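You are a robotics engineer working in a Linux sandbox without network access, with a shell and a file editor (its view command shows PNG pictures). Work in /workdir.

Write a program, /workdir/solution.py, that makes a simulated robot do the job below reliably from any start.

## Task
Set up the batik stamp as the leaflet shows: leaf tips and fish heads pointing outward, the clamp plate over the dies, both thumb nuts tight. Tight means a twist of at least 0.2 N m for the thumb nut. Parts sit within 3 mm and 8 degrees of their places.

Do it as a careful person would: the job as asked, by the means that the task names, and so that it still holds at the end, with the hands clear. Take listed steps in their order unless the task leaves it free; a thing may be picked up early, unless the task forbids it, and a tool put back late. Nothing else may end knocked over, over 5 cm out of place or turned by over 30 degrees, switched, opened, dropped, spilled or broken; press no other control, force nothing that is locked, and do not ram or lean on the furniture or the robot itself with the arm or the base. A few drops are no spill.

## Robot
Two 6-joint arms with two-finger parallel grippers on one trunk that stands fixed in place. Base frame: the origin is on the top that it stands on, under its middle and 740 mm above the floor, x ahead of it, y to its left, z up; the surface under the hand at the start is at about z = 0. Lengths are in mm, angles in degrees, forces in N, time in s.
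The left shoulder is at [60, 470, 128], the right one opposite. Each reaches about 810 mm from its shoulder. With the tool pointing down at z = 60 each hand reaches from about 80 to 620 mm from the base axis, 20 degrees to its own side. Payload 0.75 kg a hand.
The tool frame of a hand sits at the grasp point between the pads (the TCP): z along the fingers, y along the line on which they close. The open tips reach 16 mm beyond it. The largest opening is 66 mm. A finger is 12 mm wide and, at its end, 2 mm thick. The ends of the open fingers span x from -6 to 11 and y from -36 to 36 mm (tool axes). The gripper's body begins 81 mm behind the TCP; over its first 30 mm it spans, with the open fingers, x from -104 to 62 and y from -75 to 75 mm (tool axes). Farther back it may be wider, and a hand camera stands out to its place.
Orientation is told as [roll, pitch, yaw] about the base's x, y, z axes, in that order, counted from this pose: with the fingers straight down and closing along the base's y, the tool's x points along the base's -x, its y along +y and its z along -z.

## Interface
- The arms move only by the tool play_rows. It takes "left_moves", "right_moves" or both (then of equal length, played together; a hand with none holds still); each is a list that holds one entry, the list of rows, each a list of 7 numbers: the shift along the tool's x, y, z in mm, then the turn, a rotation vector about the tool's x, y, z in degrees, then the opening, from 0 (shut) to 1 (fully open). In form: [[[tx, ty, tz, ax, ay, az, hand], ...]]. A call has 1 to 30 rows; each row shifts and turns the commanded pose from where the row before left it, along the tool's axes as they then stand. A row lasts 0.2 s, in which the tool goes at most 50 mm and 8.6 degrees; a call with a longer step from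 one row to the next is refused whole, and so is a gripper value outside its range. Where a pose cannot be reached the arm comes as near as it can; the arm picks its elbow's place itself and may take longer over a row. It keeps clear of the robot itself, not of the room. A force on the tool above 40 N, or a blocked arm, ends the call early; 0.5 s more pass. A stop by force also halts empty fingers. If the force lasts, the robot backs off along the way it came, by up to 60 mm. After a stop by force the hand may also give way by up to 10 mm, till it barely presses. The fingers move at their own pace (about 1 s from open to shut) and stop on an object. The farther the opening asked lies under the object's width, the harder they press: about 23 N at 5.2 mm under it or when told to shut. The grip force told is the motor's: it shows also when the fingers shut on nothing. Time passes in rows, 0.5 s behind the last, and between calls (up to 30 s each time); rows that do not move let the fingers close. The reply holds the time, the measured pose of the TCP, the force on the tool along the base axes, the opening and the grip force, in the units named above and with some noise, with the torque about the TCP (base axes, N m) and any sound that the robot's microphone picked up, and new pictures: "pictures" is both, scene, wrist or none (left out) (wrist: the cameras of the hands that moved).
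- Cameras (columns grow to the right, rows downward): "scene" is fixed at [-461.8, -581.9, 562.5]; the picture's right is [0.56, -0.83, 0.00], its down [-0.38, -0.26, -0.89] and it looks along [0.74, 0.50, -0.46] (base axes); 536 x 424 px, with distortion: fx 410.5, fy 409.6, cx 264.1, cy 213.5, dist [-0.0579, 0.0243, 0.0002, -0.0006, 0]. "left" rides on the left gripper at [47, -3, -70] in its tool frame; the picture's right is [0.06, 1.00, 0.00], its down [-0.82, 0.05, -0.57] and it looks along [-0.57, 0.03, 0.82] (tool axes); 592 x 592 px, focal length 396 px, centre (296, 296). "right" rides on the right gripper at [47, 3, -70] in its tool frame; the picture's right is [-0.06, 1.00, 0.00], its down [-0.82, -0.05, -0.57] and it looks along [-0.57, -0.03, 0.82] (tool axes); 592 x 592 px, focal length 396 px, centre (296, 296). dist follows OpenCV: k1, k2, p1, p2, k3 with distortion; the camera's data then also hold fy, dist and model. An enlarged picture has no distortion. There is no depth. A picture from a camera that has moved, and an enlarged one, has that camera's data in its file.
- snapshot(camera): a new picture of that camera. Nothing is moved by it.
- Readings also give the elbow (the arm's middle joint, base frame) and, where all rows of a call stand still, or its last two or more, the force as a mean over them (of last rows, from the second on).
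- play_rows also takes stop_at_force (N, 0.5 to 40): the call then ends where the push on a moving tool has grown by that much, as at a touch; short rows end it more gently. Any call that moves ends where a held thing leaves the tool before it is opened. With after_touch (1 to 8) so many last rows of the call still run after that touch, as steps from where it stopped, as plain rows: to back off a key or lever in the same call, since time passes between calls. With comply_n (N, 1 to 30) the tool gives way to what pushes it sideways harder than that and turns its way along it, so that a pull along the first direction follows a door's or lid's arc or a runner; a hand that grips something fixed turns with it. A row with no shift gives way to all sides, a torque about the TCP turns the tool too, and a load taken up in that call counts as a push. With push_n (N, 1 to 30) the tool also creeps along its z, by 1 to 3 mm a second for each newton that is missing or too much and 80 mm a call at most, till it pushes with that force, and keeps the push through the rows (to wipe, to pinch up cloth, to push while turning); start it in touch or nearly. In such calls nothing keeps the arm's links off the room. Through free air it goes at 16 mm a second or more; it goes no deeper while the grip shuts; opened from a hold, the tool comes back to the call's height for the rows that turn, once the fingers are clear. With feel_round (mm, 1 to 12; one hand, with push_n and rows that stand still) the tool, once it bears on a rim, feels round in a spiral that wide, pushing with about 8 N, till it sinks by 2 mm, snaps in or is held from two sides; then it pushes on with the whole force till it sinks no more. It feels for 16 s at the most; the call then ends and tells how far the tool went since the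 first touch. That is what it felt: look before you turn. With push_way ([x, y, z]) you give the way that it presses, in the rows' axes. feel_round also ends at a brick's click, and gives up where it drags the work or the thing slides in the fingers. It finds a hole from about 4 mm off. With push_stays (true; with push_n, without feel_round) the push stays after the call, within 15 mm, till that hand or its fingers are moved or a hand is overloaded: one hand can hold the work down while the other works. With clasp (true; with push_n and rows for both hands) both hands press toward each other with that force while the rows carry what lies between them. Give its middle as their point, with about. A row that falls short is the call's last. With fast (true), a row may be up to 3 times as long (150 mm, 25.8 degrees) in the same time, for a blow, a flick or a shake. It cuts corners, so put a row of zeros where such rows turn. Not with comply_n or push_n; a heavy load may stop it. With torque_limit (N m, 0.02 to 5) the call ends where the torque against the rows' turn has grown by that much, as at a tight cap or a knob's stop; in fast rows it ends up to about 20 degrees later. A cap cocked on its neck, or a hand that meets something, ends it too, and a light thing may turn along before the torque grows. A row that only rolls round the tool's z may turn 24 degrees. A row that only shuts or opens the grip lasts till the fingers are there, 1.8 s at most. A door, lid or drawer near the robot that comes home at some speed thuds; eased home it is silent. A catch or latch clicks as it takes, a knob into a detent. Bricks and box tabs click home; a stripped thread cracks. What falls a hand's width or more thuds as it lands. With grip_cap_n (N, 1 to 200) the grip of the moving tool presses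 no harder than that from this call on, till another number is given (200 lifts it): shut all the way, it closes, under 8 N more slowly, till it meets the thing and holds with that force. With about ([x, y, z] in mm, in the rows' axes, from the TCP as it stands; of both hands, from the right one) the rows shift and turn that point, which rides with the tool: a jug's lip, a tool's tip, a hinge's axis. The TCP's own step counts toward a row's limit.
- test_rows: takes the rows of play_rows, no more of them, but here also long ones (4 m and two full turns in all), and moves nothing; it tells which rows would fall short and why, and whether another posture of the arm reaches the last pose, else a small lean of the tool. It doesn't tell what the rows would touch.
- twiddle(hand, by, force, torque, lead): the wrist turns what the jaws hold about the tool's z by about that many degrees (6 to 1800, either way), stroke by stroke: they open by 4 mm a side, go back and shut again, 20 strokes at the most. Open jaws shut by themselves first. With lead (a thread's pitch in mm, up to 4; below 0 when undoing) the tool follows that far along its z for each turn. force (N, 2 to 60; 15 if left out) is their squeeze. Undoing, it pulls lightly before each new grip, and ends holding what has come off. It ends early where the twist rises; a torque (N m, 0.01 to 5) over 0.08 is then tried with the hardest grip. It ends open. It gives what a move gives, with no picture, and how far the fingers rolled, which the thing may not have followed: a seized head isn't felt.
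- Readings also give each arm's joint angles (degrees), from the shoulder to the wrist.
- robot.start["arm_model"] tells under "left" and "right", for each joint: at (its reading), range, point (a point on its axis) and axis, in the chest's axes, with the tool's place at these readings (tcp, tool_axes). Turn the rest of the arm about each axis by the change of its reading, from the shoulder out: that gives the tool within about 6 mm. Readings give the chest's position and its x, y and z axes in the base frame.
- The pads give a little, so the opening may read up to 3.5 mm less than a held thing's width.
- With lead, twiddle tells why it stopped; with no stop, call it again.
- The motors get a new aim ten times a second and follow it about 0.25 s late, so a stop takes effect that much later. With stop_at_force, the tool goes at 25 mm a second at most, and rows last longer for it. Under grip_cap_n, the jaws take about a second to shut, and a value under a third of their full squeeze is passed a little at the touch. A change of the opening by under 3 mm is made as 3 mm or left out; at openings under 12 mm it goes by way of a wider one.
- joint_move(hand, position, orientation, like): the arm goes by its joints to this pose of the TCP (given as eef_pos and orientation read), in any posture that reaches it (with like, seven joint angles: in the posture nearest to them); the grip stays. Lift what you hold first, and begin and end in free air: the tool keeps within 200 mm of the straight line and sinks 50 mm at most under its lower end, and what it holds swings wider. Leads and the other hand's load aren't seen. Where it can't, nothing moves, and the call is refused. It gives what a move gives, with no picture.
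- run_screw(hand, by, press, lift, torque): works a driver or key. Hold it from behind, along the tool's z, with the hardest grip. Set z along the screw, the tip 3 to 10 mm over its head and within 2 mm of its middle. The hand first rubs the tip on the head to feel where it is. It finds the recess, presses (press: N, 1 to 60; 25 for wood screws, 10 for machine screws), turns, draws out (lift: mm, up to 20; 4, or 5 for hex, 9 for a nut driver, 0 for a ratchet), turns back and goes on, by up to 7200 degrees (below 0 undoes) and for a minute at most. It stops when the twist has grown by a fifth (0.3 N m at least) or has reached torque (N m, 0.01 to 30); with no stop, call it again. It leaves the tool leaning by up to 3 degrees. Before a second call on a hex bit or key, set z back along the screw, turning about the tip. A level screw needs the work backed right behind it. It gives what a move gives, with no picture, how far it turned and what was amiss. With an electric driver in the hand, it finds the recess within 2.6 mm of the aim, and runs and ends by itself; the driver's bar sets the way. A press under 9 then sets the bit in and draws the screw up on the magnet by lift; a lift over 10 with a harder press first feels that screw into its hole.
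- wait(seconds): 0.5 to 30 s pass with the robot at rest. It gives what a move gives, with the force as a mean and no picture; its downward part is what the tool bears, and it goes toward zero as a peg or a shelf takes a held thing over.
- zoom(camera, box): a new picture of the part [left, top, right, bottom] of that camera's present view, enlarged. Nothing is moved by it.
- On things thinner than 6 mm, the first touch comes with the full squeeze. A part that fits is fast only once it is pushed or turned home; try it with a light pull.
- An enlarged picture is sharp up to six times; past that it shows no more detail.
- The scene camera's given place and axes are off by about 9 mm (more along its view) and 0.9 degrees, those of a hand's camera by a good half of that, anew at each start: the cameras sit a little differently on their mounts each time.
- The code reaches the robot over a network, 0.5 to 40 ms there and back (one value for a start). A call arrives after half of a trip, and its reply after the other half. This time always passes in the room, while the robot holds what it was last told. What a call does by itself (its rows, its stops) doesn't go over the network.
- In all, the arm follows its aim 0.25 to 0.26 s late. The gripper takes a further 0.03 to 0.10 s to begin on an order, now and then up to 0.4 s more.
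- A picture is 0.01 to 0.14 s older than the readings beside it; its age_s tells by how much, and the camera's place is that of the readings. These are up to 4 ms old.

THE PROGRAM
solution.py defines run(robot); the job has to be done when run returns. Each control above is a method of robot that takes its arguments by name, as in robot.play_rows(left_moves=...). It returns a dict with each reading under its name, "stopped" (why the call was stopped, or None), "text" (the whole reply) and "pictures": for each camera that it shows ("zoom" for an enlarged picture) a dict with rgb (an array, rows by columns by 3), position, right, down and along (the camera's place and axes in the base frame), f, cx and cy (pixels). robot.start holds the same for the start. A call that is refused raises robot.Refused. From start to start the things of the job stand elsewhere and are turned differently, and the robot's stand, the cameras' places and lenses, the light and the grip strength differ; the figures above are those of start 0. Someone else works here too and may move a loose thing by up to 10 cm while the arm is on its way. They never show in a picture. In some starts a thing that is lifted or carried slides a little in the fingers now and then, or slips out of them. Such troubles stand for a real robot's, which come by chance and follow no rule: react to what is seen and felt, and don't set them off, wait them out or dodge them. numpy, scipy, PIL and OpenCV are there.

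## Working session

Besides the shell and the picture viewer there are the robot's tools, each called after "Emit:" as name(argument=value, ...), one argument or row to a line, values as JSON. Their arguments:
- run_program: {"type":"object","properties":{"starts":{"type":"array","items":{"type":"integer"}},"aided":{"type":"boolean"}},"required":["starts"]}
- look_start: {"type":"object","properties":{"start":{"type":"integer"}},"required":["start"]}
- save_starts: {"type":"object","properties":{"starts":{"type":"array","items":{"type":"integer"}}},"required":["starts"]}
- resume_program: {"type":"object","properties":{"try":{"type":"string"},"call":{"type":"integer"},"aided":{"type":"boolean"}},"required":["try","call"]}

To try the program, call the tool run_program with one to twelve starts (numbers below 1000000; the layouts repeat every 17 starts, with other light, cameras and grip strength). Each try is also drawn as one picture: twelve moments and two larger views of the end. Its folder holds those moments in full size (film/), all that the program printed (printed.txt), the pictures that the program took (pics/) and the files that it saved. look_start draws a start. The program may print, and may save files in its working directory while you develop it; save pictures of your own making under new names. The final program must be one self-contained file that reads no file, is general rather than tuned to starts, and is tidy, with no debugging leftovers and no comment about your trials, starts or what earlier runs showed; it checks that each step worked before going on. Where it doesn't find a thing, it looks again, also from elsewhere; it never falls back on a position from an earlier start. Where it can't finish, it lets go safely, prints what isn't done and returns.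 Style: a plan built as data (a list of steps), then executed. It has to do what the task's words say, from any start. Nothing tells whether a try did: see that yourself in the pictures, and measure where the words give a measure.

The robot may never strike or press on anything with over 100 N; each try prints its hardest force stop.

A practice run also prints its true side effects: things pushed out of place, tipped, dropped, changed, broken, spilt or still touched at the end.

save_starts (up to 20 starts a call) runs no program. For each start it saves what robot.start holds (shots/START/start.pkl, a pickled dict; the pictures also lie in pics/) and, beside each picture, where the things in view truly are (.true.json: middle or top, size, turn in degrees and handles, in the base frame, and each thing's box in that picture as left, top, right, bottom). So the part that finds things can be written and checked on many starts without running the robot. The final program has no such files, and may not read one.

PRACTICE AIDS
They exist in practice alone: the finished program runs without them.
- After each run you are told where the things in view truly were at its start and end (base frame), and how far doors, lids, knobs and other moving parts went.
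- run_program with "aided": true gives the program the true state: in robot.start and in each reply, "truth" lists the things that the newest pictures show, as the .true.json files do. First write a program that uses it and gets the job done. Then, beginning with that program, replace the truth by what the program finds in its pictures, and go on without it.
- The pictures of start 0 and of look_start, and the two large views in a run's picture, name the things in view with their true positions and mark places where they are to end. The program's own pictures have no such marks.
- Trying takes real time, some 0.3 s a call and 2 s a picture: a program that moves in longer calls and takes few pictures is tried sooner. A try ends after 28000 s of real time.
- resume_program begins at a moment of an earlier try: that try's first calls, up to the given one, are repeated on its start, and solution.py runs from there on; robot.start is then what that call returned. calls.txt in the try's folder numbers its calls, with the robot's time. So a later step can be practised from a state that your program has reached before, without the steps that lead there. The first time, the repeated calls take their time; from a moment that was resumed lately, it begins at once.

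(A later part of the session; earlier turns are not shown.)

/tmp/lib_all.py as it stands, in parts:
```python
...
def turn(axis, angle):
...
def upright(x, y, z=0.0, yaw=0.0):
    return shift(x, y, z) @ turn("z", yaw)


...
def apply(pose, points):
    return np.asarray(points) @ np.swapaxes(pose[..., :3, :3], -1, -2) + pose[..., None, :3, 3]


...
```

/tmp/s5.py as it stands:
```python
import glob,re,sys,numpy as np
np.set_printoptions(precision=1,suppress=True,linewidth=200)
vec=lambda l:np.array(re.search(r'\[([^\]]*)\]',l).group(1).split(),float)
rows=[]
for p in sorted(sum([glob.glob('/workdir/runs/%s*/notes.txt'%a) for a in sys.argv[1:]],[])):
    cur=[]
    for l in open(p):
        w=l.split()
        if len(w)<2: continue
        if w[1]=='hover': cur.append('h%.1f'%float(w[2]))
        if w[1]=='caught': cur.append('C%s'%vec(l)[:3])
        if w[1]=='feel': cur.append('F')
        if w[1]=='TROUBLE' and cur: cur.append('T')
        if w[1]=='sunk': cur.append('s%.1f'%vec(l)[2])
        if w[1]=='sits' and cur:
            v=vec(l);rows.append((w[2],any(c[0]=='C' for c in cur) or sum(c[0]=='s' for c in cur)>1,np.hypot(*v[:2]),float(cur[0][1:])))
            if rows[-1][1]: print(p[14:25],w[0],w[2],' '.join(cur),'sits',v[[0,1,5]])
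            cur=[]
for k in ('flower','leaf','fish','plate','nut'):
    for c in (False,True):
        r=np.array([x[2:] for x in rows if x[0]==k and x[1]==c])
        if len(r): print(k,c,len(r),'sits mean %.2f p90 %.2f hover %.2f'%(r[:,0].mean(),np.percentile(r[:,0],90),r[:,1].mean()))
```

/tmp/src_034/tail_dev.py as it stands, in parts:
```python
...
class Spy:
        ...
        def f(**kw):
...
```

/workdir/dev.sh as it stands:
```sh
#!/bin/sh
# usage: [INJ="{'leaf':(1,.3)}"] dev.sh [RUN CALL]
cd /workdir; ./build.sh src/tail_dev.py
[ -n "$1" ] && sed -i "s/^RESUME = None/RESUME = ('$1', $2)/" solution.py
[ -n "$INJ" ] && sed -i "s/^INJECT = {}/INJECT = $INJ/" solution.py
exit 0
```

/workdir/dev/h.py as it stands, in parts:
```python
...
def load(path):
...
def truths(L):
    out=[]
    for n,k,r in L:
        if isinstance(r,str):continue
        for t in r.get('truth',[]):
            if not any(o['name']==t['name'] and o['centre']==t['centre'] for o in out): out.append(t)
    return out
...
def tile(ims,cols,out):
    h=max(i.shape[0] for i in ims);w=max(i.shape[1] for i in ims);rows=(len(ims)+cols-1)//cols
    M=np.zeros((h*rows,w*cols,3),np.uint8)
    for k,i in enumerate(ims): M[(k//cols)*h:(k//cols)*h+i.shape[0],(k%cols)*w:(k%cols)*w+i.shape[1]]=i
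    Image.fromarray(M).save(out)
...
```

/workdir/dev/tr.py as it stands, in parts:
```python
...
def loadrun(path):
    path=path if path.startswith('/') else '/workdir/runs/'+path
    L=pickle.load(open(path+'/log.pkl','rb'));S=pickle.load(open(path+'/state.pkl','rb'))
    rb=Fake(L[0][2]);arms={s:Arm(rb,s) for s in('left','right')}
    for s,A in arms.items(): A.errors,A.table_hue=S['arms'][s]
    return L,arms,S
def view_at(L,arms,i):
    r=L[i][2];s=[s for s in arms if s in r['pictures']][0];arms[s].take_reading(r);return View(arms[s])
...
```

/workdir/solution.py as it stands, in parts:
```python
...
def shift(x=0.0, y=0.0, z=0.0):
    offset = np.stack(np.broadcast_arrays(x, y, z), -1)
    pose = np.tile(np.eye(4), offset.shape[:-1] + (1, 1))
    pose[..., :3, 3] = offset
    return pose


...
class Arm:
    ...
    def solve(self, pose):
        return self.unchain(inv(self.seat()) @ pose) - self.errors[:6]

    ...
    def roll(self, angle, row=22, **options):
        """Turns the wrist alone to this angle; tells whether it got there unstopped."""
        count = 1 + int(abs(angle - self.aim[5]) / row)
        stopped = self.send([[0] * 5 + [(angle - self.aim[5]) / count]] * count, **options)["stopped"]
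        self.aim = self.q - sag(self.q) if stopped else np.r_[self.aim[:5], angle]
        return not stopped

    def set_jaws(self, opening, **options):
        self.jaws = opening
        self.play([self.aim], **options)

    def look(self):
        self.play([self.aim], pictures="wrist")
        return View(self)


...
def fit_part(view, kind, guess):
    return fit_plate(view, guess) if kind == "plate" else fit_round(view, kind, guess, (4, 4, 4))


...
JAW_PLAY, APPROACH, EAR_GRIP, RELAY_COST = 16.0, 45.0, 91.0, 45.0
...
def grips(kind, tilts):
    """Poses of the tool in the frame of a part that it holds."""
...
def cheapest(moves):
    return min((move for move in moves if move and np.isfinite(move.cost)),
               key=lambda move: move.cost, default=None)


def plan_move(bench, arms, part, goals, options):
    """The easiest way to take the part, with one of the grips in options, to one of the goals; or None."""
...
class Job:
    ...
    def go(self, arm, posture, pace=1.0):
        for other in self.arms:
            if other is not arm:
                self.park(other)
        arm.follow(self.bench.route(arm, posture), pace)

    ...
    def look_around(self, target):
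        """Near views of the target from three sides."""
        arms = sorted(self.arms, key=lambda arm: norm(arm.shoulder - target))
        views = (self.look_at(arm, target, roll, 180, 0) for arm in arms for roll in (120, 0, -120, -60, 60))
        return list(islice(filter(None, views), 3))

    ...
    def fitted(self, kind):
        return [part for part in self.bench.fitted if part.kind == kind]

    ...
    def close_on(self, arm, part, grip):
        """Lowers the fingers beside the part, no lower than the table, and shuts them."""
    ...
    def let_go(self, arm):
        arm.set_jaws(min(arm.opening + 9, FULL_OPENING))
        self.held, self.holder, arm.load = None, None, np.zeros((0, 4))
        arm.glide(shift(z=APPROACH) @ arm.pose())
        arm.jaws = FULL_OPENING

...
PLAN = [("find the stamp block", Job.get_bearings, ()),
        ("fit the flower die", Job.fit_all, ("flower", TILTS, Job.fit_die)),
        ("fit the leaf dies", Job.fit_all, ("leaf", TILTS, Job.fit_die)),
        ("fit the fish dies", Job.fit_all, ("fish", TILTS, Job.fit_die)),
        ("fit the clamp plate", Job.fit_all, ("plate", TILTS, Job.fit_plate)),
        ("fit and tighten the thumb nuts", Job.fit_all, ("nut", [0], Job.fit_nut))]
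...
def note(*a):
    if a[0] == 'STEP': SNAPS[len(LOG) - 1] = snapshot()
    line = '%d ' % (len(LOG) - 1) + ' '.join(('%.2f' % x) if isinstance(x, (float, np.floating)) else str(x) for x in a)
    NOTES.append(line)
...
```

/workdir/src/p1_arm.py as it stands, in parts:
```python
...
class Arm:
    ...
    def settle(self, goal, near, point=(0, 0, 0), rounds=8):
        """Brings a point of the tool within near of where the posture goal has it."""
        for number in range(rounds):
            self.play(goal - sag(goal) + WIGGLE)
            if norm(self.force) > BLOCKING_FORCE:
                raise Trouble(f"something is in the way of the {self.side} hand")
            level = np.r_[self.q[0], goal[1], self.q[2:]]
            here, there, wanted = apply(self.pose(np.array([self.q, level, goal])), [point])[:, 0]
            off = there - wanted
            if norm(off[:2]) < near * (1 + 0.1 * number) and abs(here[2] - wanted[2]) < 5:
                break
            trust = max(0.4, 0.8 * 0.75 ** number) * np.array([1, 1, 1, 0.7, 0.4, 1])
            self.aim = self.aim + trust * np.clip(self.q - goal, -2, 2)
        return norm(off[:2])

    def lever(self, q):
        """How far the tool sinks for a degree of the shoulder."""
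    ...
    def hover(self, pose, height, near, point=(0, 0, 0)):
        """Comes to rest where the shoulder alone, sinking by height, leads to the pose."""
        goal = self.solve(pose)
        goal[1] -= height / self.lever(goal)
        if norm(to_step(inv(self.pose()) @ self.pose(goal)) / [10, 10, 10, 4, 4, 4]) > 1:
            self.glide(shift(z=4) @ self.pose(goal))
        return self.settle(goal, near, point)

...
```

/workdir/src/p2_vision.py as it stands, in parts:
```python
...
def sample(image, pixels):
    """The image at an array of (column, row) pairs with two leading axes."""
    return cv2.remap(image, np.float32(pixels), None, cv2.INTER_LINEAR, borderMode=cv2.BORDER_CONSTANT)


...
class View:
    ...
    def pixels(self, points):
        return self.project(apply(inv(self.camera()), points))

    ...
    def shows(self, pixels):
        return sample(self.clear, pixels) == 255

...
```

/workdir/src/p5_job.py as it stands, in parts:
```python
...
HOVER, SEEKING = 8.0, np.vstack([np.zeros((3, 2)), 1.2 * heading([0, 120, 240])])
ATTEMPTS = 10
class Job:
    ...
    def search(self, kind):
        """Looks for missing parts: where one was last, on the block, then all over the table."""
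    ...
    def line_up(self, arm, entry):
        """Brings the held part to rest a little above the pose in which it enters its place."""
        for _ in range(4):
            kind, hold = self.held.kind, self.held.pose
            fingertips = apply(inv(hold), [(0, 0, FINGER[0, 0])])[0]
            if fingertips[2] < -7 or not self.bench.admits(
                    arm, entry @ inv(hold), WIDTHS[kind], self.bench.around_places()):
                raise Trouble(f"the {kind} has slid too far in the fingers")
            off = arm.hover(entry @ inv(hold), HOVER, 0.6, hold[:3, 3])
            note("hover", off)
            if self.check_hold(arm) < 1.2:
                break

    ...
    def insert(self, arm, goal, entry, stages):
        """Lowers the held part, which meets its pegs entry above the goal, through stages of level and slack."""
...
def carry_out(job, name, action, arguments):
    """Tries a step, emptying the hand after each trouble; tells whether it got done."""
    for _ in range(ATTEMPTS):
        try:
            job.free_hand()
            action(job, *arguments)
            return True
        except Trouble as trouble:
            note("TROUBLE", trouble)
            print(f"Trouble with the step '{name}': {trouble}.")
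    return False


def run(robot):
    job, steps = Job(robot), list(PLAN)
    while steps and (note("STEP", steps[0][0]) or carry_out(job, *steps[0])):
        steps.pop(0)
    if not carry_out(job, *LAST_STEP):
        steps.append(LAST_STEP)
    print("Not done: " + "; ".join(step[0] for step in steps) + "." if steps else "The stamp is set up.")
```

```bash
cd /workdir; python /tmp/s5.py 035; grep -h -E "stud|TROUBLE|twists|STOP|SOUND|again" runs/035*/notes.txt | cut -c1-200; tail -12 runs/035_start50/notes.txt | cut -c1-200
```

```text
035_start43 94 flower h0.6 s5.7 s0.5 sits [-0.4  0.1 -0. ]
035_start43 127 leaf h0.3 C[-0.1  0.2  9.4] s6.8 s0.4 sits [ 0.9 -0.1 -0.1]
035_start43 153 leaf h0.3 s5.7 s-0.0 sits [ 0.7  0.1 -0. ]
035_start43 181 leaf h0.2 C[-0.3 -0.4  9. ] s6.4 s0.7 sits [ 0.  -0.5  0.1]
035_start43 206 fish h0.5 s5.7 s0.9 sits [-0.4  0.1  0.2]
035_start43 235 fish h0.3 C[0.9 0.7 8.7] s4.4 s1.3 sits [ 0.2 -0.3 -0.3]
035_start43 261 fish h0.8 s5.8 s0.7 sits [-0.1 -0.6 -0.2]
035_start43 284 plate h0.3 s13.8 s2.8 sits [-0.9 -1.7 -0.4]
035_start49 85 flower h0.3 C[0.3 0.3 9.4] s5.3 s0.3 sits [-1.   0.1 -0. ]
035_start49 121 leaf h0.6 C[-1.6  0.4 10.9] C[-1.6  0.4 10.8] h0.6 s3.7 s0.4 sits [ 0.8 -0.5 -0. ]
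035_start49 150 leaf h0.6 s6.0 s0.1 sits [0.3 0.2 0.2]
035_start49 176 leaf h0.5 s4.6 s0.3 sits [0.4 0.1 0.6]
035_start49 203 fish h0.3 s5.3 s1.0 sits [-0.5  0.2  0. ]
035_start49 229 fish h0.5 C[-0.1  0.4  9.3] s6.4 s-0.0 sits [-0.1 -0.1  0.1]
035_start49 255 fish h0.3 s6.1 s0.4 sits [ 0.3  0.2 -0.6]
035_start49 284 plate h0.9 s14.4 s1.5 sits [-0.5 -1.3 -0. ]
035_start50 96 flower h0.6 C[ 0.6 -0.5  9.8] s2.8 s1.6 sits [-0.3 -0.7  0. ]
035_start50 132 leaf h0.2 s3.4 s0.1 sits [ 0.6 -0.2 -0.4]
035_start50 161 leaf h0.4 C[ 1.   0.3 10.4] s6.4 s0.1 sits [-0.3  0.4  0.4]
035_start50 189 leaf h0.3 s5.8 s0.0 sits [-0.   0.1  0.1]
035_start50 218 fish h0.3 s4.3 s1.2 sits [-0.2  0.7  0.2]
035_start50 249 fish h0.2 C[-0.3 -0.3  8.9] s2.7 s0.5 sits [-0.3 -0.9  0. ]
035_start50 276 fish h0.7 s6.2 s1.0 sits [-0.2 -0.2 -0.2]
035_start50 297 plate h0.5 s14.6 s2.8 sits [-0.2 -1.4 -0.3]
035_start52 83 flower h0.3 s5.2 s0.5 sits [-0.2 -0.1 -0.2]
035_start52 135 leaf h0.6 C[-1.9  1.1 11.2] C[-2.1  0.9 11. ] h0.8 s5.5 s0.2 sits [0.4 0.8 0.1]
035_start52 156 leaf h0.4 s6.8 s-0.1 sits [-0.1  0.4  0.1]
035_start52 187 leaf h0.7 s6.3 s0.2 sits [ 0.2 -0.3  0.4]
035_start52 228 fish h0.7 C[-0.8 -2.9 11.6] C[-1.2 -3.2 11.8] h0.5 C[-0.5 -0.  10.4] s6.7 s0.9 sits [-0.4  0.1  0.1]
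035_start52 253 fish h0.3 C[-0.2  0.5 10.1] s1.2 s0.6 sits [ 0.2 -0.6 -0.4]
035_start52 280 fish h0.6 s5.2 s0.1 sits [-0.  -0.2 -0.2]
035_start52 303 plate h0.5 s14.7 s2.6 sits [-0.7 -0.5 -0.2]
035_start52 447 nut h0.7 C[-0.6 -1.1  9.1] s5.8 sits [-0.6 -0.4  6.1]
flower True 4 sits mean 0.60 p90 0.94 hover 0.45
leaf True 12 sits mean 0.55 p90 0.87 hover 0.43
fish True 12 sits mean 0.47 p90 0.72 hover 0.46
plate True 4 sits mean 1.41 p90 1.77 hover 0.55
nut False 7 sits mean 0.64 p90 1.33 hover 0.36
nut True 1 sits mean 0.76 p90 0.76 hover 0.70
97 TROUBLE moved leaf [115.2  234.38  -0.19]
297 stud 18 0.78 [-0.67 -0.63]
333 STOP play_rows stopped in row 22 (right hand): the torque grew by the amount asked; the commanded pose is now the measured one
342 twists [0.   0.23 0.27 0.24 0.3  0.32 0.28 0.25 0.07 0.16] 0.11
359 stud 16 0.70 [0.81 0.07]
402 STOP play_rows stopped in row 26 (right hand): the torque grew by the amount asked; the commanded pose is now the measured one
407 twists [0.   0.22 0.26 0.34 0.36 0.38] 0.09
106 again
298 stud 18 0.75 [ 0.28 -0.75]
337 STOP play_rows stopped in row 26 (right hand): the torque grew by the amount asked; the commanded pose is now the measured one
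341 twists [0.   0.19 0.32 0.33 0.39] 0.12
357 stud 18 0.78 [0.58 0.22]
399 STOP play_rows stopped in row 26 (right hand): the torque grew by the amount asked; the commanded pose is now the measured one
408 twists [0.   0.23 0.24 0.28 0.25 0.17 0.07 0.06 0.04 0.14] 0.11
64 TROUBLE moved flower [ 99.85 312.    -0.09]
164 TROUBLE moved leaf [115.32  20.39  -0.3 ]
309 stud 15 0.65 [-0.58 -0.37]
353 STOP play_rows stopped in row 19 (right hand): the torque grew by the amount asked; the commanded pose is now the measured one
358 twists [0.   0.17 0.23 0.32 0.38 0.41] 0.09
373 stud 20 0.87 [ 1.21 -0.36]
408 STOP play_rows stopped in row 25 (right hand): the torque grew by the amount asked; the commanded pose is now the measured one
415 twists [0.   0.24 0.3  0.28 0.33 0.34 0.38 0.41] 0.08
86 TROUBLE moved leaf [407.9  235.44  -0.11]
119 again
211 again
337 stud 20 0.87 [-0.22  0.04]
372 STOP play_rows stopped in row 25 (right hand): the torque grew by the amount asked; the commanded pose is now the measured one
375 twists [0.   0.27 0.33 0.4 ] 0.10
391 stud 23 1.00 [1.17 0.09]
435 STOP play_rows stopped in row 23 (right hand): the torque grew by the amount asked; the commanded pose is now the measured one
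444 twists [0.   0.25 0.24 0.31 0.35 0.36 0.32 0.26 0.21 0.1 ] 0.10
379 sunk [ 0.11  0.16  7.65  0.05  0.05 -0.07] [2.1 1.7 2.9]
380 stroke 149.63 0.08 [275.96  -2.16  99.09] 24.20
384 stroke 149.61 0.12 [275.65  -0.96  98.37] 24.20
388 stroke 149.38 0.11 [275.46  -1.28  95.86] 24.20
392 stroke 149.59 0.09 [274.54  -0.1   95.22] 24.20
396 stroke 149.38 0.12 [275.16  -0.9   94.85] 24.20
400 stroke 149.33 0.08 [275.85  -0.79  95.05] 24.20
404 stroke 149.38 0.17 [275.96  -1.18  95.08] 24.20
408 STOP play_rows stopped in row 25 (right hand): the torque grew by the amount asked; the commanded pose is now the measured one
408 stroke 129.21 -0.30 [275.35  -0.38  95.66] 24.20
415 twists [0.   0.24 0.3  0.28 0.33 0.34 0.38 0.41] 0.08
418 sits nut [-0.06 -0.07  0.02 -0.01 -0.09  3.03]
```

View /workdir/runs/035_start50/film.png

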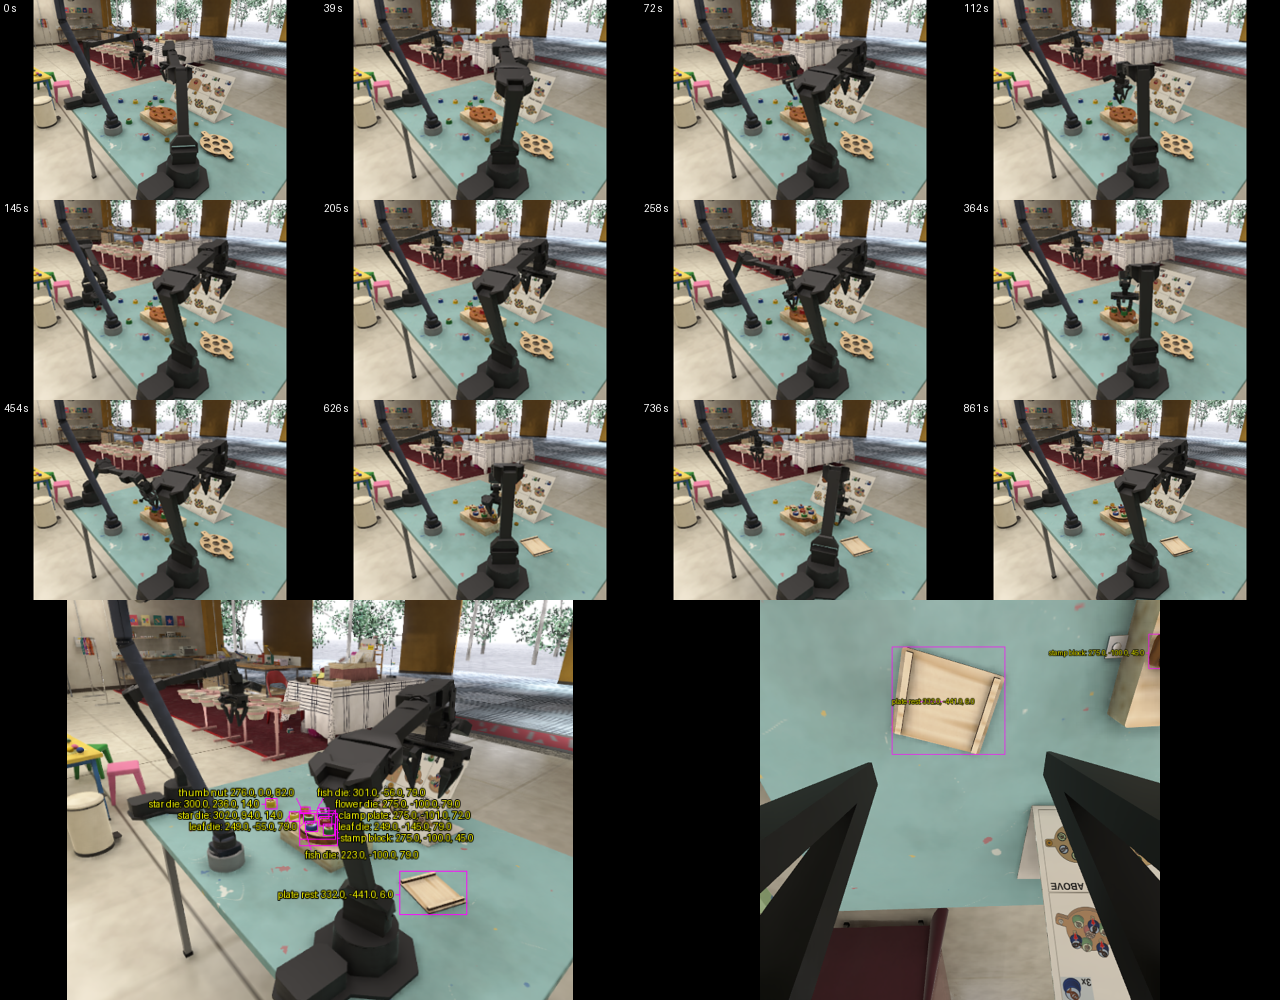

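```bash
cd /workdir && tail -3 runs/035_start49/calls.txt | cut -c1-200; python - <<'E'
import pickle
d='/workdir/runs/035_start49/'
L=pickle.load(open(d+'log.pkl','rb'));S=pickle.load(open(d+'snaps.pkl','rb'));st=pickle.load(open(d+'state.pkl','rb'))
print(len(L),list(S),st['step'])
st['step']=0;S[len(L)-1]=st;pickle.dump(S,open(d+'snaps.pkl','wb'))
print([t for t in L[-3][2]['truth'] if 'nut' in str(t)][:1])
E
cat > /tmp/t_tight.py <<'E'

def probe(job):
    def angles(arm):
        return [(t.get('turn'), np.round(t.get('middle'))[1]) if 'turn' in t else t for t in arm.reply['truth'] if 'nut' in str(t.get('name', t))]
    for nut in job.fitted('nut'):
        place = nut.pose
        grip = shift(z=2) @ grips("nut", [0])
        v = job.look_around(place[:3, 3])[0]
        nut.pose = fit_part(v, 'nut', place)
        job.bench.fitted.remove(nut)
        moves = [plan_move(job.bench, job.arms, nut, [nut.pose], g[None]) for g in grip]
        move = cheapest(moves); arm = move.arm
        job.go(arm, arm.solve(nut.pose @ move.grip @ shift(z=-APPROACH)))
        arm.look(); print('before', angles(arm))
        job.close_on(arm, nut, move.grip)
        for i in range(14):
            arm.roll(arm.aim[5] + 1, pictures='wrist')
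            print(i, round(arm.aim[5], 1), round(arm.q[5], 1), arm.twist, arm.opening, angles(arm))
        arm.set_jaws(41)
        for i in range(2):
            arm.roll(arm.aim[5] + 5); print('free', arm.twist)
        job.let_go(arm); job.bench.fitted.append(nut)
PLAN[:] = [('probe', probe, ())]
E
./dev.sh 035_start49 412 && cat /tmp/t_tight.py >> solution.py
```

```text
410 834.2 s play_rows
411 835.4 s play_rows
412 839.8 s play_rows
413 [0, 61, 85, 176, 255, 284] 6
[{'name': 'thumb nut', 'centre': [224.0, -151.0, 82.0], 'size': [26.0, 26.0, 14.0], 'yaw': -56.0, 'tilt': 0, 'foot_top_z': [75.0, 89.0]}]
```

```bash
cd /workdir && python - <<'E'
s=open('/tmp/t_tight.py').read()
a=s.index("        return [(t.get");b=s.index("\n",a)
s=s[:a]+"        return [(t['name'][:5], t['centre'][1], t['yaw']) for t in arm.reply['truth'] if t['name'] in ('thumb nut', 'stamp block')]"+s[b:]
open('/tmp/t_tight.py','w').write(s)
E
./dev.sh 035_start49 412 && cat /tmp/t_tight.py >> solution.py; python -m py_compile solution.py
```

```text
(no output)
```

Emit:
resume_program(
  try="035_start49",
  call=412,
  aided=true,
)

```text
start 49: the program crashed; ended at 840 s after 0 calls; force stops 0; side effects: none; picture: runs/036_start49/film.png
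truly, at the start (base frame, mm): leaf die middle [350.0, 207.0, 14.0], turned -40.0 degrees; fish die middle [362.0, 92.0, 14.0], turned 158.0 degrees; leaf die middle [372.0, -57.0, 14.0], turned 72.0 degrees; fish die middle [404.0, 286.0, 14.0], turned -159.0 degrees; leaf die middle [245.0, 411.0, 14.0], turned -129.0 degrees; fish die middle [381.0, 6.0, 14.0], turned 90.0 degrees; clamp plate middle [324.0, -370.0, 15.0], turned -113.0 degrees; thumb nut middle [360.0, -156.0, 7.0], turned -29.0 degrees; thumb nut middle [86.0, -142.0, 7.0], turned -122.0 degrees; stamp block middle [225.0, -50.0, 45.0], turned -90.0 degrees; star die middle [250.0, 286.0, 14.0], turned -80.0 degrees; leaflet middle [572.0, 40.0, 133.0], turned -89.0 degrees; star die middle [252.0, 144.0, 14.0], turned -50.0 degrees; plate rest middle [324.0, -370.0, 6.0], turned -113.0 degrees
truly, at the end (base frame, mm): flower die middle [225.0, -50.0, 79.0], turned -90.0 degrees; leaf die middle [277.0, -50.0, 79.0], turned -90.0 degrees; fish die middle [173.0, -50.0, 79.0], turned 90.0 degrees; leaf die middle [199.0, -95.0, 79.0], turned 150.0 degrees; fish die middle [250.0, -6.0, 79.0], turned -30.0 degrees; leaf die middle [199.0, -6.0, 79.0], turned 30.0 degrees; fish die middle [251.0, -96.0, 79.0], turned -150.0 degrees; clamp plate middle [224.0, -51.0, 72.0], turned -90.0 degrees; thumb nut middle [224.0, -151.0, 82.0], turned -56.0 degrees; thumb nut middle [225.0, 49.0, 82.0], turned -141.0 degrees; plate rest middle [324.0, -370.0, 6.0], turned -113.0 degrees; star die middle [250.0, 286.0, 14.0], turned -80.0 degrees; star die middle [252.0, 144.0, 14.0], turned -50.0 degrees; stamp block middle [224.0, -51.0, 45.0], turned -90.0 degrees
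Traceback (most recent call last):
  File "solution.py", line 1627, in run
    DICE = np.random.default_rng(int(abs(robot.start['pictures']['left']['rgb'].sum())) + int(time.time()) // 600)
                                         ~~~~~~~~~~~~~~~~~~~~~~~^^^^^^^^
KeyError: 'left'
```

```bash
cd /workdir && sed -i "s/int(abs(robot.start\['pictures'\]\['left'\]\['rgb'\].sum()))/int(abs(sum(robot.start['left_eef_pos']) * 1000))/" src/tail_dev.py && grep -n DICE src/tail_dev.py | tail -1 && ./dev.sh 035_start49 412 && cat /tmp/t_tight.py >> solution.py; python -m py_compile solution.py
```

```text
62:    DICE = np.random.default_rng(int(abs(sum(robot.start['left_eef_pos']) * 1000)) + int(time.time()) // 600)
```

Emit:
resume_program(
  try="035_start49",
  call=412,
  aided=true,
)

```text
start 49: the program ran to its end; ended at 948 s after 70 calls; force stops 0; side effects: none; picture: runs/037_start49/film.png
truly, at the start (base frame, mm): leaf die middle [350.0, 207.0, 14.0], turned -40.0 degrees; fish die middle [362.0, 92.0, 14.0], turned 158.0 degrees; leaf die middle [372.0, -57.0, 14.0], turned 72.0 degrees; fish die middle [404.0, 286.0, 14.0], turned -159.0 degrees; leaf die middle [245.0, 411.0, 14.0], turned -129.0 degrees; fish die middle [381.0, 6.0, 14.0], turned 90.0 degrees; clamp plate middle [324.0, -370.0, 15.0], turned -113.0 degrees; thumb nut middle [360.0, -156.0, 7.0], turned -29.0 degrees; thumb nut middle [86.0, -142.0, 7.0], turned -122.0 degrees; stamp block middle [225.0, -50.0, 45.0], turned -90.0 degrees; star die middle [250.0, 286.0, 14.0], turned -80.0 degrees; leaflet middle [572.0, 40.0, 133.0], turned -89.0 degrees; star die middle [252.0, 144.0, 14.0], turned -50.0 degrees; plate rest middle [324.0, -370.0, 6.0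], turned -113.0 degrees
truly, at the end (base frame, mm): flower die middle [225.0, -50.0, 79.0], turned -90.0 degrees; leaf die middle [277.0, -51.0, 79.0], turned -90.0 degrees; fish die middle [173.0, -50.0, 79.0], turned 90.0 degrees; leaf die middle [199.0, -95.0, 79.0], turned 149.0 degrees; fish die middle [251.0, -6.0, 79.0], turned -31.0 degrees; leaf die middle [199.0, -5.0, 79.0], turned 30.0 degrees; fish die middle [251.0, -96.0, 79.0], turned -150.0 degrees; clamp plate middle [225.0, -51.0, 72.0], turned -91.0 degrees; thumb nut middle [224.0, -150.0, 82.0], turned -58.0 degrees; thumb nut middle [226.0, 50.0, 82.0], turned -143.0 degrees; plate rest middle [324.0, -370.0, 6.0], turned -113.0 degrees; star die middle [250.0, 286.0, 14.0], turned -80.0 degrees; star die middle [252.0, 144.0, 14.0], turned -50.0 degrees; stamp block middle [225.0, -50.0, 45.0], turned -91.0 degrees
0, -57.0), ('thumb', 50.0, -142.0), ('stamp', -50.0, -90.0)]
5 -4.8 -5.6 0.38 25.1 [('thumb', -150.0, -57.0), ('thumb', 50.0, -142.0), ('stamp', -50.0, -90.0)]
6 -3.8 -4.9 0.48 25.1 [('thumb', -150.0, -57.0), ('thumb', 50.0, -142.0), ('stamp', -50.0, -90.0)]
7 -2.8 -3.6 0.38 25.3 [('thumb', -150.0, -57.0), ('thumb', 50.0, -142.0), ('stamp', -50.0, -91.0)]
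8 -1.8 -3.4 0.47 25.3 [('thumb', -150.0, -57.0), ('thumb', 50.0, -142.0), ('stamp', -50.0, -91.0)]
9 -0.8 -2.2 0.56 25.3 [('thumb', -150.0, -58.0), ('thumb', 50.0, -142.0), ('stamp', -50.0, -91.0)]
10 0.2 -1.1 0.49 25.3 [('thumb', -150.0, -58.0), ('thumb', 50.0, -142.0), ('stamp', -50.0, -91.0)]
11 1.2 0.2 0.38 25.5 [('thumb', -150.0, -58.0), ('thumb', 50.0, -142.0), ('stamp', -50.0, -91.0)]
12 2.2 1.0 0.46 25.5 [('thumb', -150.0, -58.0), ('thumb', 50.0, -142.0), ('stamp', -50.0, -91.0)]
13 3.2 2.0 0.47 25.5 [('thumb', -150.0, -58.0), ('thumb', 50.0, -142.0), ('stamp', -50.0, -91.0)]
free 0.12
free 0.11
before [('thumb', -150.0, -58.0), ('thumb', 50.0, -142.0), ('stamp', -50.0, -91.0)]
0 35.5 34.6 0.42 27.9 [('thumb', -150.0, -58.0), ('thumb', 50.0, -142.0), ('stamp', -50.0, -91.0)]
1 36.5 35.2 0.54 28.1 [('thumb', -150.0, -58.0), ('thumb', 50.0, -142.0), ('stamp', -50.0, -91.0)]
2 37.5 36.6 0.51 28.1 [('thumb', -150.0, -58.0), ('thumb', 50.0, -142.0), ('stamp', -50.0, -91.0)]
3 38.5 37.7 0.51 28.1 [('thumb', -150.0, -58.0), ('thumb', 50.0, -142.0), ('stamp', -50.0, -91.0)]
4 39.5 38.7 0.46 28.1 [('thumb', -150.0, -58.0), ('thumb', 50.0, -143.0), ('stamp', -50.0, -91.0)]
5 40.5 39.9 0.52 28.1 [('thumb', -150.0, -58.0), ('thumb', 50.0, -143.0), ('stamp', -50.0, -91.0)]
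6 41.5 40.7 0.42 28.1 [('thumb', -150.0, -58.0), ('thumb', 50.0, -143.0), ('stamp', -50.0, -91.0)]
7 42.5 41.9 0.43 28.1 [('thumb', -150.0, -58.0), ('thumb', 50.0, -143.0), ('stamp', -50.0, -91.0)]
8 43.5 43.1 0.24 27.9 [('thumb', -150.0, -58.0), ('thumb', 50.0, -143.0), ('stamp', -50.0, -91.0)]
9 44.5 44.4 0.14 27.9 [('thumb', -150.0, -58.0), ('thumb', 50.0, -143.0), ('stamp', -50.0, -91.0)]
10 45.5 45.6 0.16 24.7 [('thumb', -150.0, -58.0), ('thumb', 50.0, -143.0), ('stamp', -50.0, -90.0)]
11 46.5 45.9 0.21 24.7 [('thumb', -150.0, -58.0), ('thumb', 50.0, -143.0), ('stamp', -50.0, -90.0)]
12 47.5 46.6 0.26 24.5 [('thumb', -150.0, -58.0), ('thumb', 50.0, -143.0), ('stamp', -50.0, -91.0)]
13 48.5 47.9 0.31 24.5 [('thumb', -150.0, -58.0), ('thumb', 50.0, -143.0), ('stamp', -50.0, -91.0)]
free 0.12
free 0.12
The stamp is set up.
calls 483 cpu 3
```

```bash
cd /workdir && head -9 runs/037_start49/printed.txt; python - <<'E'
import glob,re,numpy as np
for p in sorted(glob.glob('runs/03[0-5]*/notes.txt')):
    out=[]
    for l in open(p):
        if ' twists ' in l:
            v=np.array(re.search(r'\[([^\]]*)\]',l).group(1).split(),float)
            out.append('%.2f/%.2f(f%s)'%(np.median(sorted(v)[-4:]),v.max(),l.split()[-1]))
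    if out: print(p[5:17],*out)
E
```

```text
before [('thumb', -151.0, -56.0), ('thumb', 49.0, -141.0), ('stamp', -51.0, -90.0)]
0 -9.8 -10.5 0.31 24.9 [('thumb', -151.0, -56.0), ('thumb', 49.0, -141.0), ('stamp', -51.0, -90.0)]
1 -8.8 -9.7 0.34 24.9 [('thumb', -151.0, -56.0), ('thumb', 49.0, -141.0), ('stamp', -51.0, -90.0)]
2 -7.8 -8.5 0.33 24.9 [('thumb', -151.0, -56.0), ('thumb', 49.0, -141.0), ('stamp', -51.0, -90.0)]
3 -6.8 -7.4 0.38 25.1 [('thumb', -150.0, -56.0), ('thumb', 50.0, -142.0), ('stamp', -50.0, -90.0)]
4 -5.8 -7.0 0.47 25.1 [('thumb', -150.0, -57.0), ('thumb', 50.0, -142.0), ('stamp', -50.0, -90.0)]
5 -4.8 -5.6 0.38 25.1 [('thumb', -150.0, -57.0), ('thumb', 50.0, -142.0), ('stamp', -50.0, -90.0)]
6 -3.8 -4.9 0.48 25.1 [('thumb', -150.0, -57.0), ('thumb', 50.0, -142.0), ('stamp', -50.0, -90.0)]
7 -2.8 -3.6 0.38 25.3 [('thumb', -150.0, -57.0), ('thumb', 50.0, -142.0), ('stamp', -50.0, -91.0)]
033_start38/ 0.33/0.38(f0.10)
033_start39/ 0.32/0.36(f0.08) 0.35/0.41(f0.09)
033_start40/ 0.36/0.40(f0.09) 0.33/0.33(f0.08)
033_start41/ 0.35/0.36(f0.09)
034_start44/ 0.30/0.40(f0.08) 0.35/0.42(f0.10)
034_start45/ 0.34/0.37(f0.08) 0.29/0.38(f0.07)
034_start46/ 0.35/0.36(f0.11) 0.34/0.38(f0.10)
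034_start47/ 0.24/0.41(f0.09) 0.37/0.39(f0.07)
034_start48/ 0.24/0.29(f0.08) 0.31/0.34(f0.08)
034_start51/ 0.33/0.35(f0.12) 0.34/0.37(f0.11)
034_start53/ 0.34/0.40(f0.08) 0.36/0.40(f0.09)
034_start54/ 0.28/0.38(f0.07) 0.35/0.39(f0.07)
035_start43/ 0.29/0.32(f0.11) 0.35/0.38(f0.09)
035_start49/ 0.33/0.39(f0.12) 0.24/0.28(f0.11)
035_start50/ 0.35/0.41(f0.09) 0.36/0.41(f0.08)
035_start52/ 0.30/0.40(f0.10) 0.33/0.36(f0.10)
```

```bash
cd /workdir && cat dev/h.py | head -60; sed -n 1,40p dev/tr.py; ls shots | tr '\n' ' '; ls shots/3 shots/3/pics
```

```text
import pickle,sys,time,os,numpy as np,cv2
from PIL import Image
_src=''.join(open('/workdir/src/'+f).read() for f in sorted(os.listdir('/workdir/src')) if f.startswith('p') and f.endswith('.py'))
open('/tmp/lib_all.py','w').write(_src)
sys.path.insert(0,'/tmp')
from lib_all import *
import lib_all as LIB
np.set_printoptions(precision=2,suppress=True,linewidth=200)
class Fake:
    class Refused(Exception):pass
    def __init__(s,start): s.start=start
def load(path):
    L=pickle.load(open(path+'/log.pkl','rb'))
    rb=Fake(L[0][2]);arms={s:Arm(rb,s) for s in('left','right')}
    views=[]
    for i,(n,k,r) in enumerate(L):
        if i==0 or isinstance(r,str): continue
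        for s in arms:
            if s in r.get('pictures',{}):
                arms[s].take_reading(r);v=View(arms[s]);v.tag=k.get('tag');v.truth=r.get('truth',[]);v.i=i;views.append(v)
    return L,arms,views
def truths(L):
    out=[]
    for n,k,r in L:
        if isinstance(r,str):continue
        for t in r.get('truth',[]):
            if not any(o['name']==t['name'] and o['centre']==t['centre'] for o in out): out.append(t)
    return out
def tpose(t):
    c=t['centre'];z=t['foot_top_z'][0]
    if t['name']=='stamp block': z=0
    return upright(c[0],c[1],z,t['yaw']+90)
def draw(v,items,scale=2,mask=False,base=None):
    im=np.array(v.rgb,np.uint8) if base is None else base
    if mask: im=im.copy();im[v.clear==0]=im[v.clear==0]//2+[60,0,60]
    im=cv2.resize(im,None,fx=scale,fy=scale,interpolation=cv2.INTER_CUBIC).copy()
    for shape,pose,c in items:
        place=inv(v.camera())@pose
        rows=np.vstack([r.seen_from(inv(place)[:3,3]) for r in shape])
        for u,w in v.project(apply(place,rows[:,:3])):
            if abs(u)<5000 and abs(w)<5000: cv2.circle(im,(int(round((u+.5)*scale-.5)),int(round((w+.5)*scale-.5))),1,c,-1)
    return im
def crop(im,v,p,half,scale=2):
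    u,w=((v.pixels(np.array([p]))[0]+.5)*scale).astype(int);h=half*scale
    im=cv2.copyMakeBorder(im,h,h,h,h,cv2.BORDER_CONSTANT)
    u=np.clip(u,0,592*scale);w=np.clip(w,0,592*scale)
    return im[w:w+2*h,u:u+2*h]
def tile(ims,cols,out):
    h=max(i.shape[0] for i in ims);w=max(i.shape[1] for i in ims);rows=(len(ims)+cols-1)//cols
    M=np.zeros((h*rows,w*cols,3),np.uint8)
    for k,i in enumerate(ims): M[(k//cols)*h:(k//cols)*h+i.shape[0],(k%cols)*w:(k%cols)*w+i.shape[1]]=i
    Image.fromarray(M).save(out)
STARTS=[21,22,23,25,28,30,32,33]
def loadcal(st):
    L,arms,views=load('/workdir/runs/013_start%d'%st)
    Bf,E=pickle.load(open('/workdir/dev/cal.pkl','rb'))[st]
    for s in arms: arms[s].errors=E[s]
    T=truths(L);B=tpose([t for t in T if t['name']=='stamp block'][0])
    K={'flower die':'flower','leaf die':'leaf','fish die':'fish','star die':'star','thumb nut':'nut','clamp plate':'plate','stamp block':'block'}
    things=[(K[t['name']],Bf@inv(B)@tpose(t)) for t in T if t['name'] in K]
from h import *
def loadrun(path):
    path=path if path.startswith('/') else '/workdir/runs/'+path
    L=pickle.load(open(path+'/log.pkl','rb'));S=pickle.load(open(path+'/state.pkl','rb'))
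    rb=Fake(L[0][2]);arms={s:Arm(rb,s) for s in('left','right')}
    for s,A in arms.items(): A.errors,A.table_hue=S['arms'][s]
    return L,arms,S
def view_at(L,arms,i):
    r=L[i][2];s=[s for s in arms if s in r['pictures']][0];arms[s].take_reading(r);return View(arms[s])
if __name__=='__main__':
    L,arms,S=loadrun(sys.argv[1]);a=int(sys.argv[2]);b=int(sys.argv[3]) if len(sys.argv)>3 else len(L)
    for i in range(a,min(b,len(L))):
        n,k,r=L[i]
        s=k.get('hand') or ('left' if 'left_moves' in k else 'right')
        if isinstance(r,str): print(i,r,np.array(k[s+'_moves'][0])[:3]);continue
        A=arms[s];A.take_reading(r)
        print(i,n[:5],s[0],len(k.get(s+'_moves',[[]])[0]),'t%.0f'%r['clock'],np.round(A.pose()[:3,3],1),np.round(A.q,1),'o',A.opening,'F',A.force,'P' if r.get('pictures') else '',r['stopped'] or '',r.get('sound',''))
def draw_edges(v,shape,pose,scale=2,reach=2,mask=True):
    im=draw(v,[],scale,mask)
    place=inv(v.camera())@pose
    rows=np.vstack([r.seen_from(inv(place)[:3,3]) for r in shape])
    px=v.project(apply(place,rows[:,:3]));tg=np.cross(rows[:,3:6],[0,0,1])
    n=(v.project(apply(place,rows[:,:3]+.1*tg))-px)[:,::-1]*[1,-1];n/=norm(n,axis=1,keepdims=True)+1e-9
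    off,ok=v.edges(px,n,rows[:,6:],reach)
    for p,o,k in zip(px,off,ok):
        if abs(p).max()<3000: cv2.circle(im,tuple(np.int32(np.round((p+.5)*scale-.5))),2,(0,255,0) if k and abs(o)<1.2 else (255,255,0) if k else (255,0,0),-1)
    return im
0 1 10 11 12 13 14 15 16 2 3 4 5 6 7 8 9 shots/3:
pics
start.pkl

shots/3/pics:
000_left.json
000_left.png
000_left.true.json
000_right.json
000_right.png
000_right.true.json
000_scene.json
000_scene.png
000_scene.true.json
```

```bash
cd /workdir/dev && cat > /tmp/lf.py <<'E'
import sys,glob; sys.path.insert(0,'/workdir/dev')
from tr import *
ims=[]
for p in sorted(glob.glob('/workdir/runs/03[45]*/log.pkl')):
    try: L,arms,S=loadrun(p[:-8])
    except Exception as e: continue
    T=[t for t in truths(L[:40]) if t['name']=='leaflet']
    if not T: continue
    t=T[0];c=np.array(t['centre']);yaw=t['yaw']+90
    P=upright(*c,yaw)@turn('y',15)
    u,w=np.meshgrid(np.linspace(130,-130,260),np.linspace(130,-130,260))
    pts=apply(P,np.dstack([0*u,u,w]))
    best=None
    for i in range(1,62):
        r=L[i][2]
        if isinstance(r,str) or not r.get('pictures'): continue
        v=view_at(L,arms,i);px=v.pixels(pts);sc=v.shows(px).mean()
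        if best is None or sc>best[0]: best=(sc,sample(np.uint8(v.rgb),px))
    im=best[1].copy();cv2.putText(im,p[-10:-8],(2,14),0,.5,(255,0,0),2);ims.append(im);del L
tile(ims,4,'/tmp/a.png')
E
python /tmp/lf.py
```

```text
(no output)
```

View /tmp/a.png

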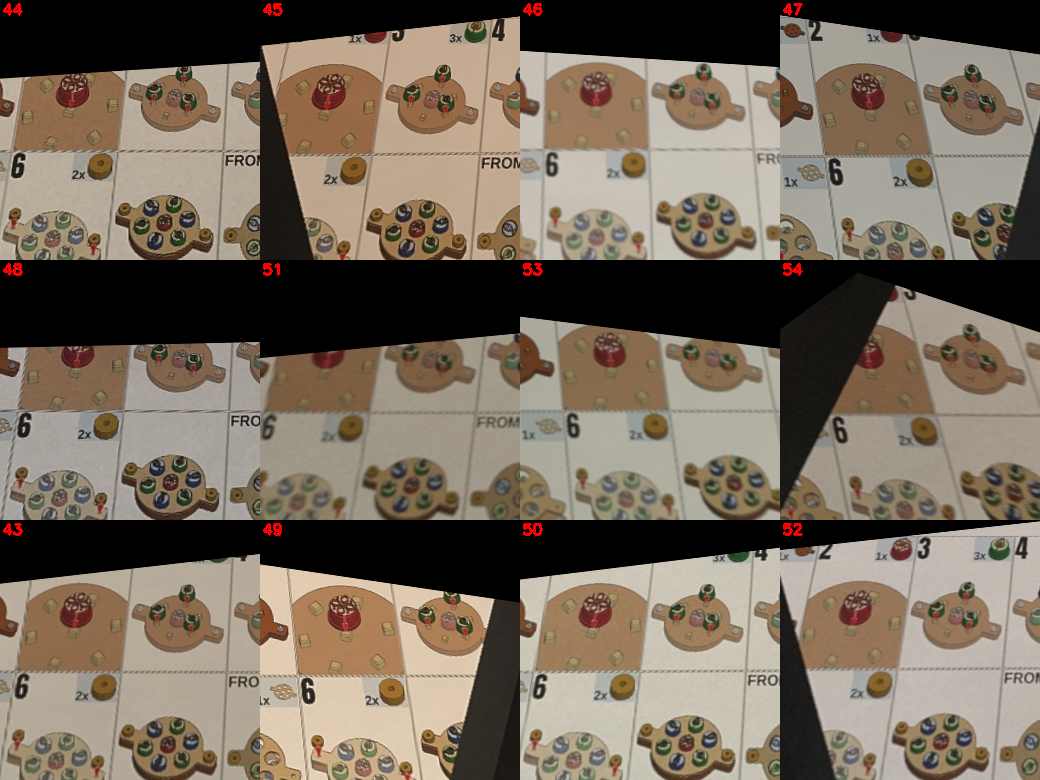

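```bash
cd /workdir && rm -rf /tmp/src_035 && cp -r src /tmp/src_035 && python - <<'E'
def sub(p,a,b):
    s=open(p).read();assert s.count(a)==1,(p,a,s.count(a));open(p,'w').write(s.replace(a,b))
sub('src/p5_job.py','''            off = arm.hover(entry @ inv(hold), HOVER, 0.6, hold[:3, 3])
            note("hover", off)
''','''            arm.hover(entry @ inv(hold), HOVER, 0.6, hold[:3, 3])
            note("hover", 0.0)
''')
sub('src/p1_arm.py','''        return norm(off[:2])

''','''
''')
sub('src/p1_arm.py','        return self.settle(goal, near, point)','        self.settle(goal, near, point)')
sub('src/p5_job.py','''    while steps and (note("STEP", steps[0][0]) or carry_out(job, *steps[0])):
''','''    while steps and carry_out(job, *steps[0]):
''')
sub('src/p5_job.py','''    for _ in range(ATTEMPTS):
        try:''','''    note("STEP", name)
    for _ in range(ATTEMPTS):
        try:''')
sub('src/p5_job.py','except Trouble as trouble:','except (Trouble, ValueError, LookupError, cv2.error) as trouble:')
E
cat > final.sh <<'E'
#!/bin/sh
cd /workdir
cat src/p[0-9]_*.py | grep -v -E '^\s*note\(' > solution.py
python -m py_compile solution.py && rm -rf __pycache__
grep -n 'note(' solution.py; wc -l solution.py; awk 'length>110' solution.py | wc -l
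python -m pyflakes solution.py 2>/dev/null
E
chmod +x final.sh; ./final.sh; awk 'length>110{print FNR": "length}' solution.py
for r in runs/0[23]*/notes.txt; do if ! grep -q inject $r; then grep -H -E "not in the fingers|not seen in|left the fingers" $r | cut -c6-120; fi; done; ls -d runs/0[23]*/notes.txt | wc -l
```

```text
1547 solution.py
5
551: 112
761: 111
774: 118
1099: 112
1435: 113
026_start23/notes.txt:    raise Trouble(f"the {held.kind} is not seen in the fingers")
026_start23/notes.txt:<run_path>.Trouble: the plate is not seen in the fingers
026_start27/notes.txt:    raise Trouble("the nut has left the fingers")
026_start27/notes.txt:<run_path>.Trouble: the nut has left the fingers
026_start28/notes.txt:    raise Trouble(f"the {held.kind} is not seen in the fingers")
026_start28/notes.txt:<run_path>.Trouble: the plate is not seen in the fingers
026_start30/notes.txt:    raise Trouble(f"the {held.kind} is not seen in the fingers")
026_start30/notes.txt:<run_path>.Trouble: the plate is not seen in the fingers
027_start34/notes.txt:    raise Trouble(f"the {held.kind} is not seen in the fingers")
027_start34/notes.txt:<run_path>.Trouble: the leaf is not seen in the fingers
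32
```

```bash
cd /workdir && grep -H TROUBLE runs/034*/notes.txt | grep -v moved | cut -c6-170; grep -c inject runs/03*/notes.txt | tr '\n' ' '; sed -n '551p;761p;774p;1099p;1435p' solution.py; python -c "import pyflakes" ; python -c "import pycodestyle"; cat dev/ev.py
```

```text
034_start44/notes.txt:297 TROUBLE the right arm was stopped: stopped in row 1 (right hand): the force on the tool passed its limit at 40 N (the readings are from aft
034_start46/notes.txt:216 TROUBLE the fingers did not get down beside the fish
034_start54/notes.txt:330 TROUBLE the right arm was stopped: stopped in row 4 (right hand): the held thing left the tool; the commanded pose is now the measured one
034_start54/notes.txt:355 TROUBLE rescue nut [ 335.1  -163.59    7.  ] 180.00 [ 320.   -160.     16.48] 108.00
034_start54/notes.txt:383 TROUBLE rescue nut [ 307.29 -152.76   13.41] 93.65 [ 320.   -160.      4.72] 21.65
runs/033_start37/notes.txt:2 runs/033_start38/notes.txt:5 runs/033_start39/notes.txt:6 runs/033_start40/notes.txt:5 runs/033_start41/notes.txt:6 runs/033_start42/notes.txt:3 runs/034_start44/notes.txt:0 runs/034_start45/notes.txt:0 runs/034_start46/notes.txt:0 runs/034_start47/notes.txt:0 runs/034_start48/notes.txt:0 runs/034_start51/notes.txt:0 runs/034_start53/notes.txt:0 runs/034_start54/notes.txt:0 runs/035_start43/notes.txt:0 runs/035_start49/notes.txt:0 runs/035_start50/notes.txt:0 runs/035_start52/notes.txt:0 runs/037_start49/notes.txt:0             rows = np.vstack([rim.seen_from(inv(place)[:3, 3]) for rim in shape if reach < 8 or rim.tint.any()])
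            facing = np.maximum(sight / norm(sight, axis=1, keepdims=True) ** 3 @ areas.T, 0) * view.focal ** 2
    poses = shift(*np.repeat(seeds, 100, 0).T) @ to_pose(chance.normal(0, [5] * 3 + [120] * 3, (100 * len(seeds), 6)))
        move = next(filter(None, (plan_move(bench, arms, part, spot @ lying, options) for spot in spots)), None)
        """Lowers the held part, which meets its pegs entry above the goal, through stages of level and slack."""
import sys,pickle,glob,numpy as np,re
for path in sorted(sum([glob.glob('/workdir/runs/%s*'%a) for a in sys.argv[1:]],[])):
    try: L=pickle.load(open(path+'/log.pkl','rb'))
    except Exception: continue
    out=[]
    N=open(path+'/notes.txt').read().split('\n');prev=''
    for l in N:
        m=re.match(r'(\d+) hold (\w+) \S+ \[([^\]]*)\]',l)
        if m:
            v=np.array(m.group(3).split(),float)
            if np.abs(v).max()>2 and 'STEP' not in prev: out.append('%s %s %s'%(m.group(1),m.group(2),v.round(1)))
        if 'SOUND' in l or 'SHORT' in l or 'TROUBLE' in l: out.append(l[:110])
        prev=l
    known={}
    for i,(n,k,r) in enumerate(L):
        if isinstance(r,str): continue
        for t in r.get('truth',[]):
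            c=np.array(t['centre'])
            if c[2]<16:
                K=known.setdefault(t['name'],[])
                if not any(np.linalg.norm(c-o)<6 for o in K):
                    if i>60: out.append('%d new %s %s'%(i,t['name'],c))
                    K.append(c)
    n={k:len(v) for k,v in known.items()}
    exp={'flower die':1,'leaf die':3,'fish die':3,'star die':2,'thumb nut':2,'clamp plate':1,'plate rest':1}
    print(path[14:],{k:v for k,v in n.items() if v!=exp.get(k)},out)Traceback (most recent call last):
  File "<string>", line 1, in <module>
    import pyflakes
ModuleNotFoundError: No module named 'pyflakes'
Traceback (most recent call last):
  File "<string>", line 1, in <module>
    import pycodestyle
ModuleNotFoundError: No module named 'pycodestyle'
```

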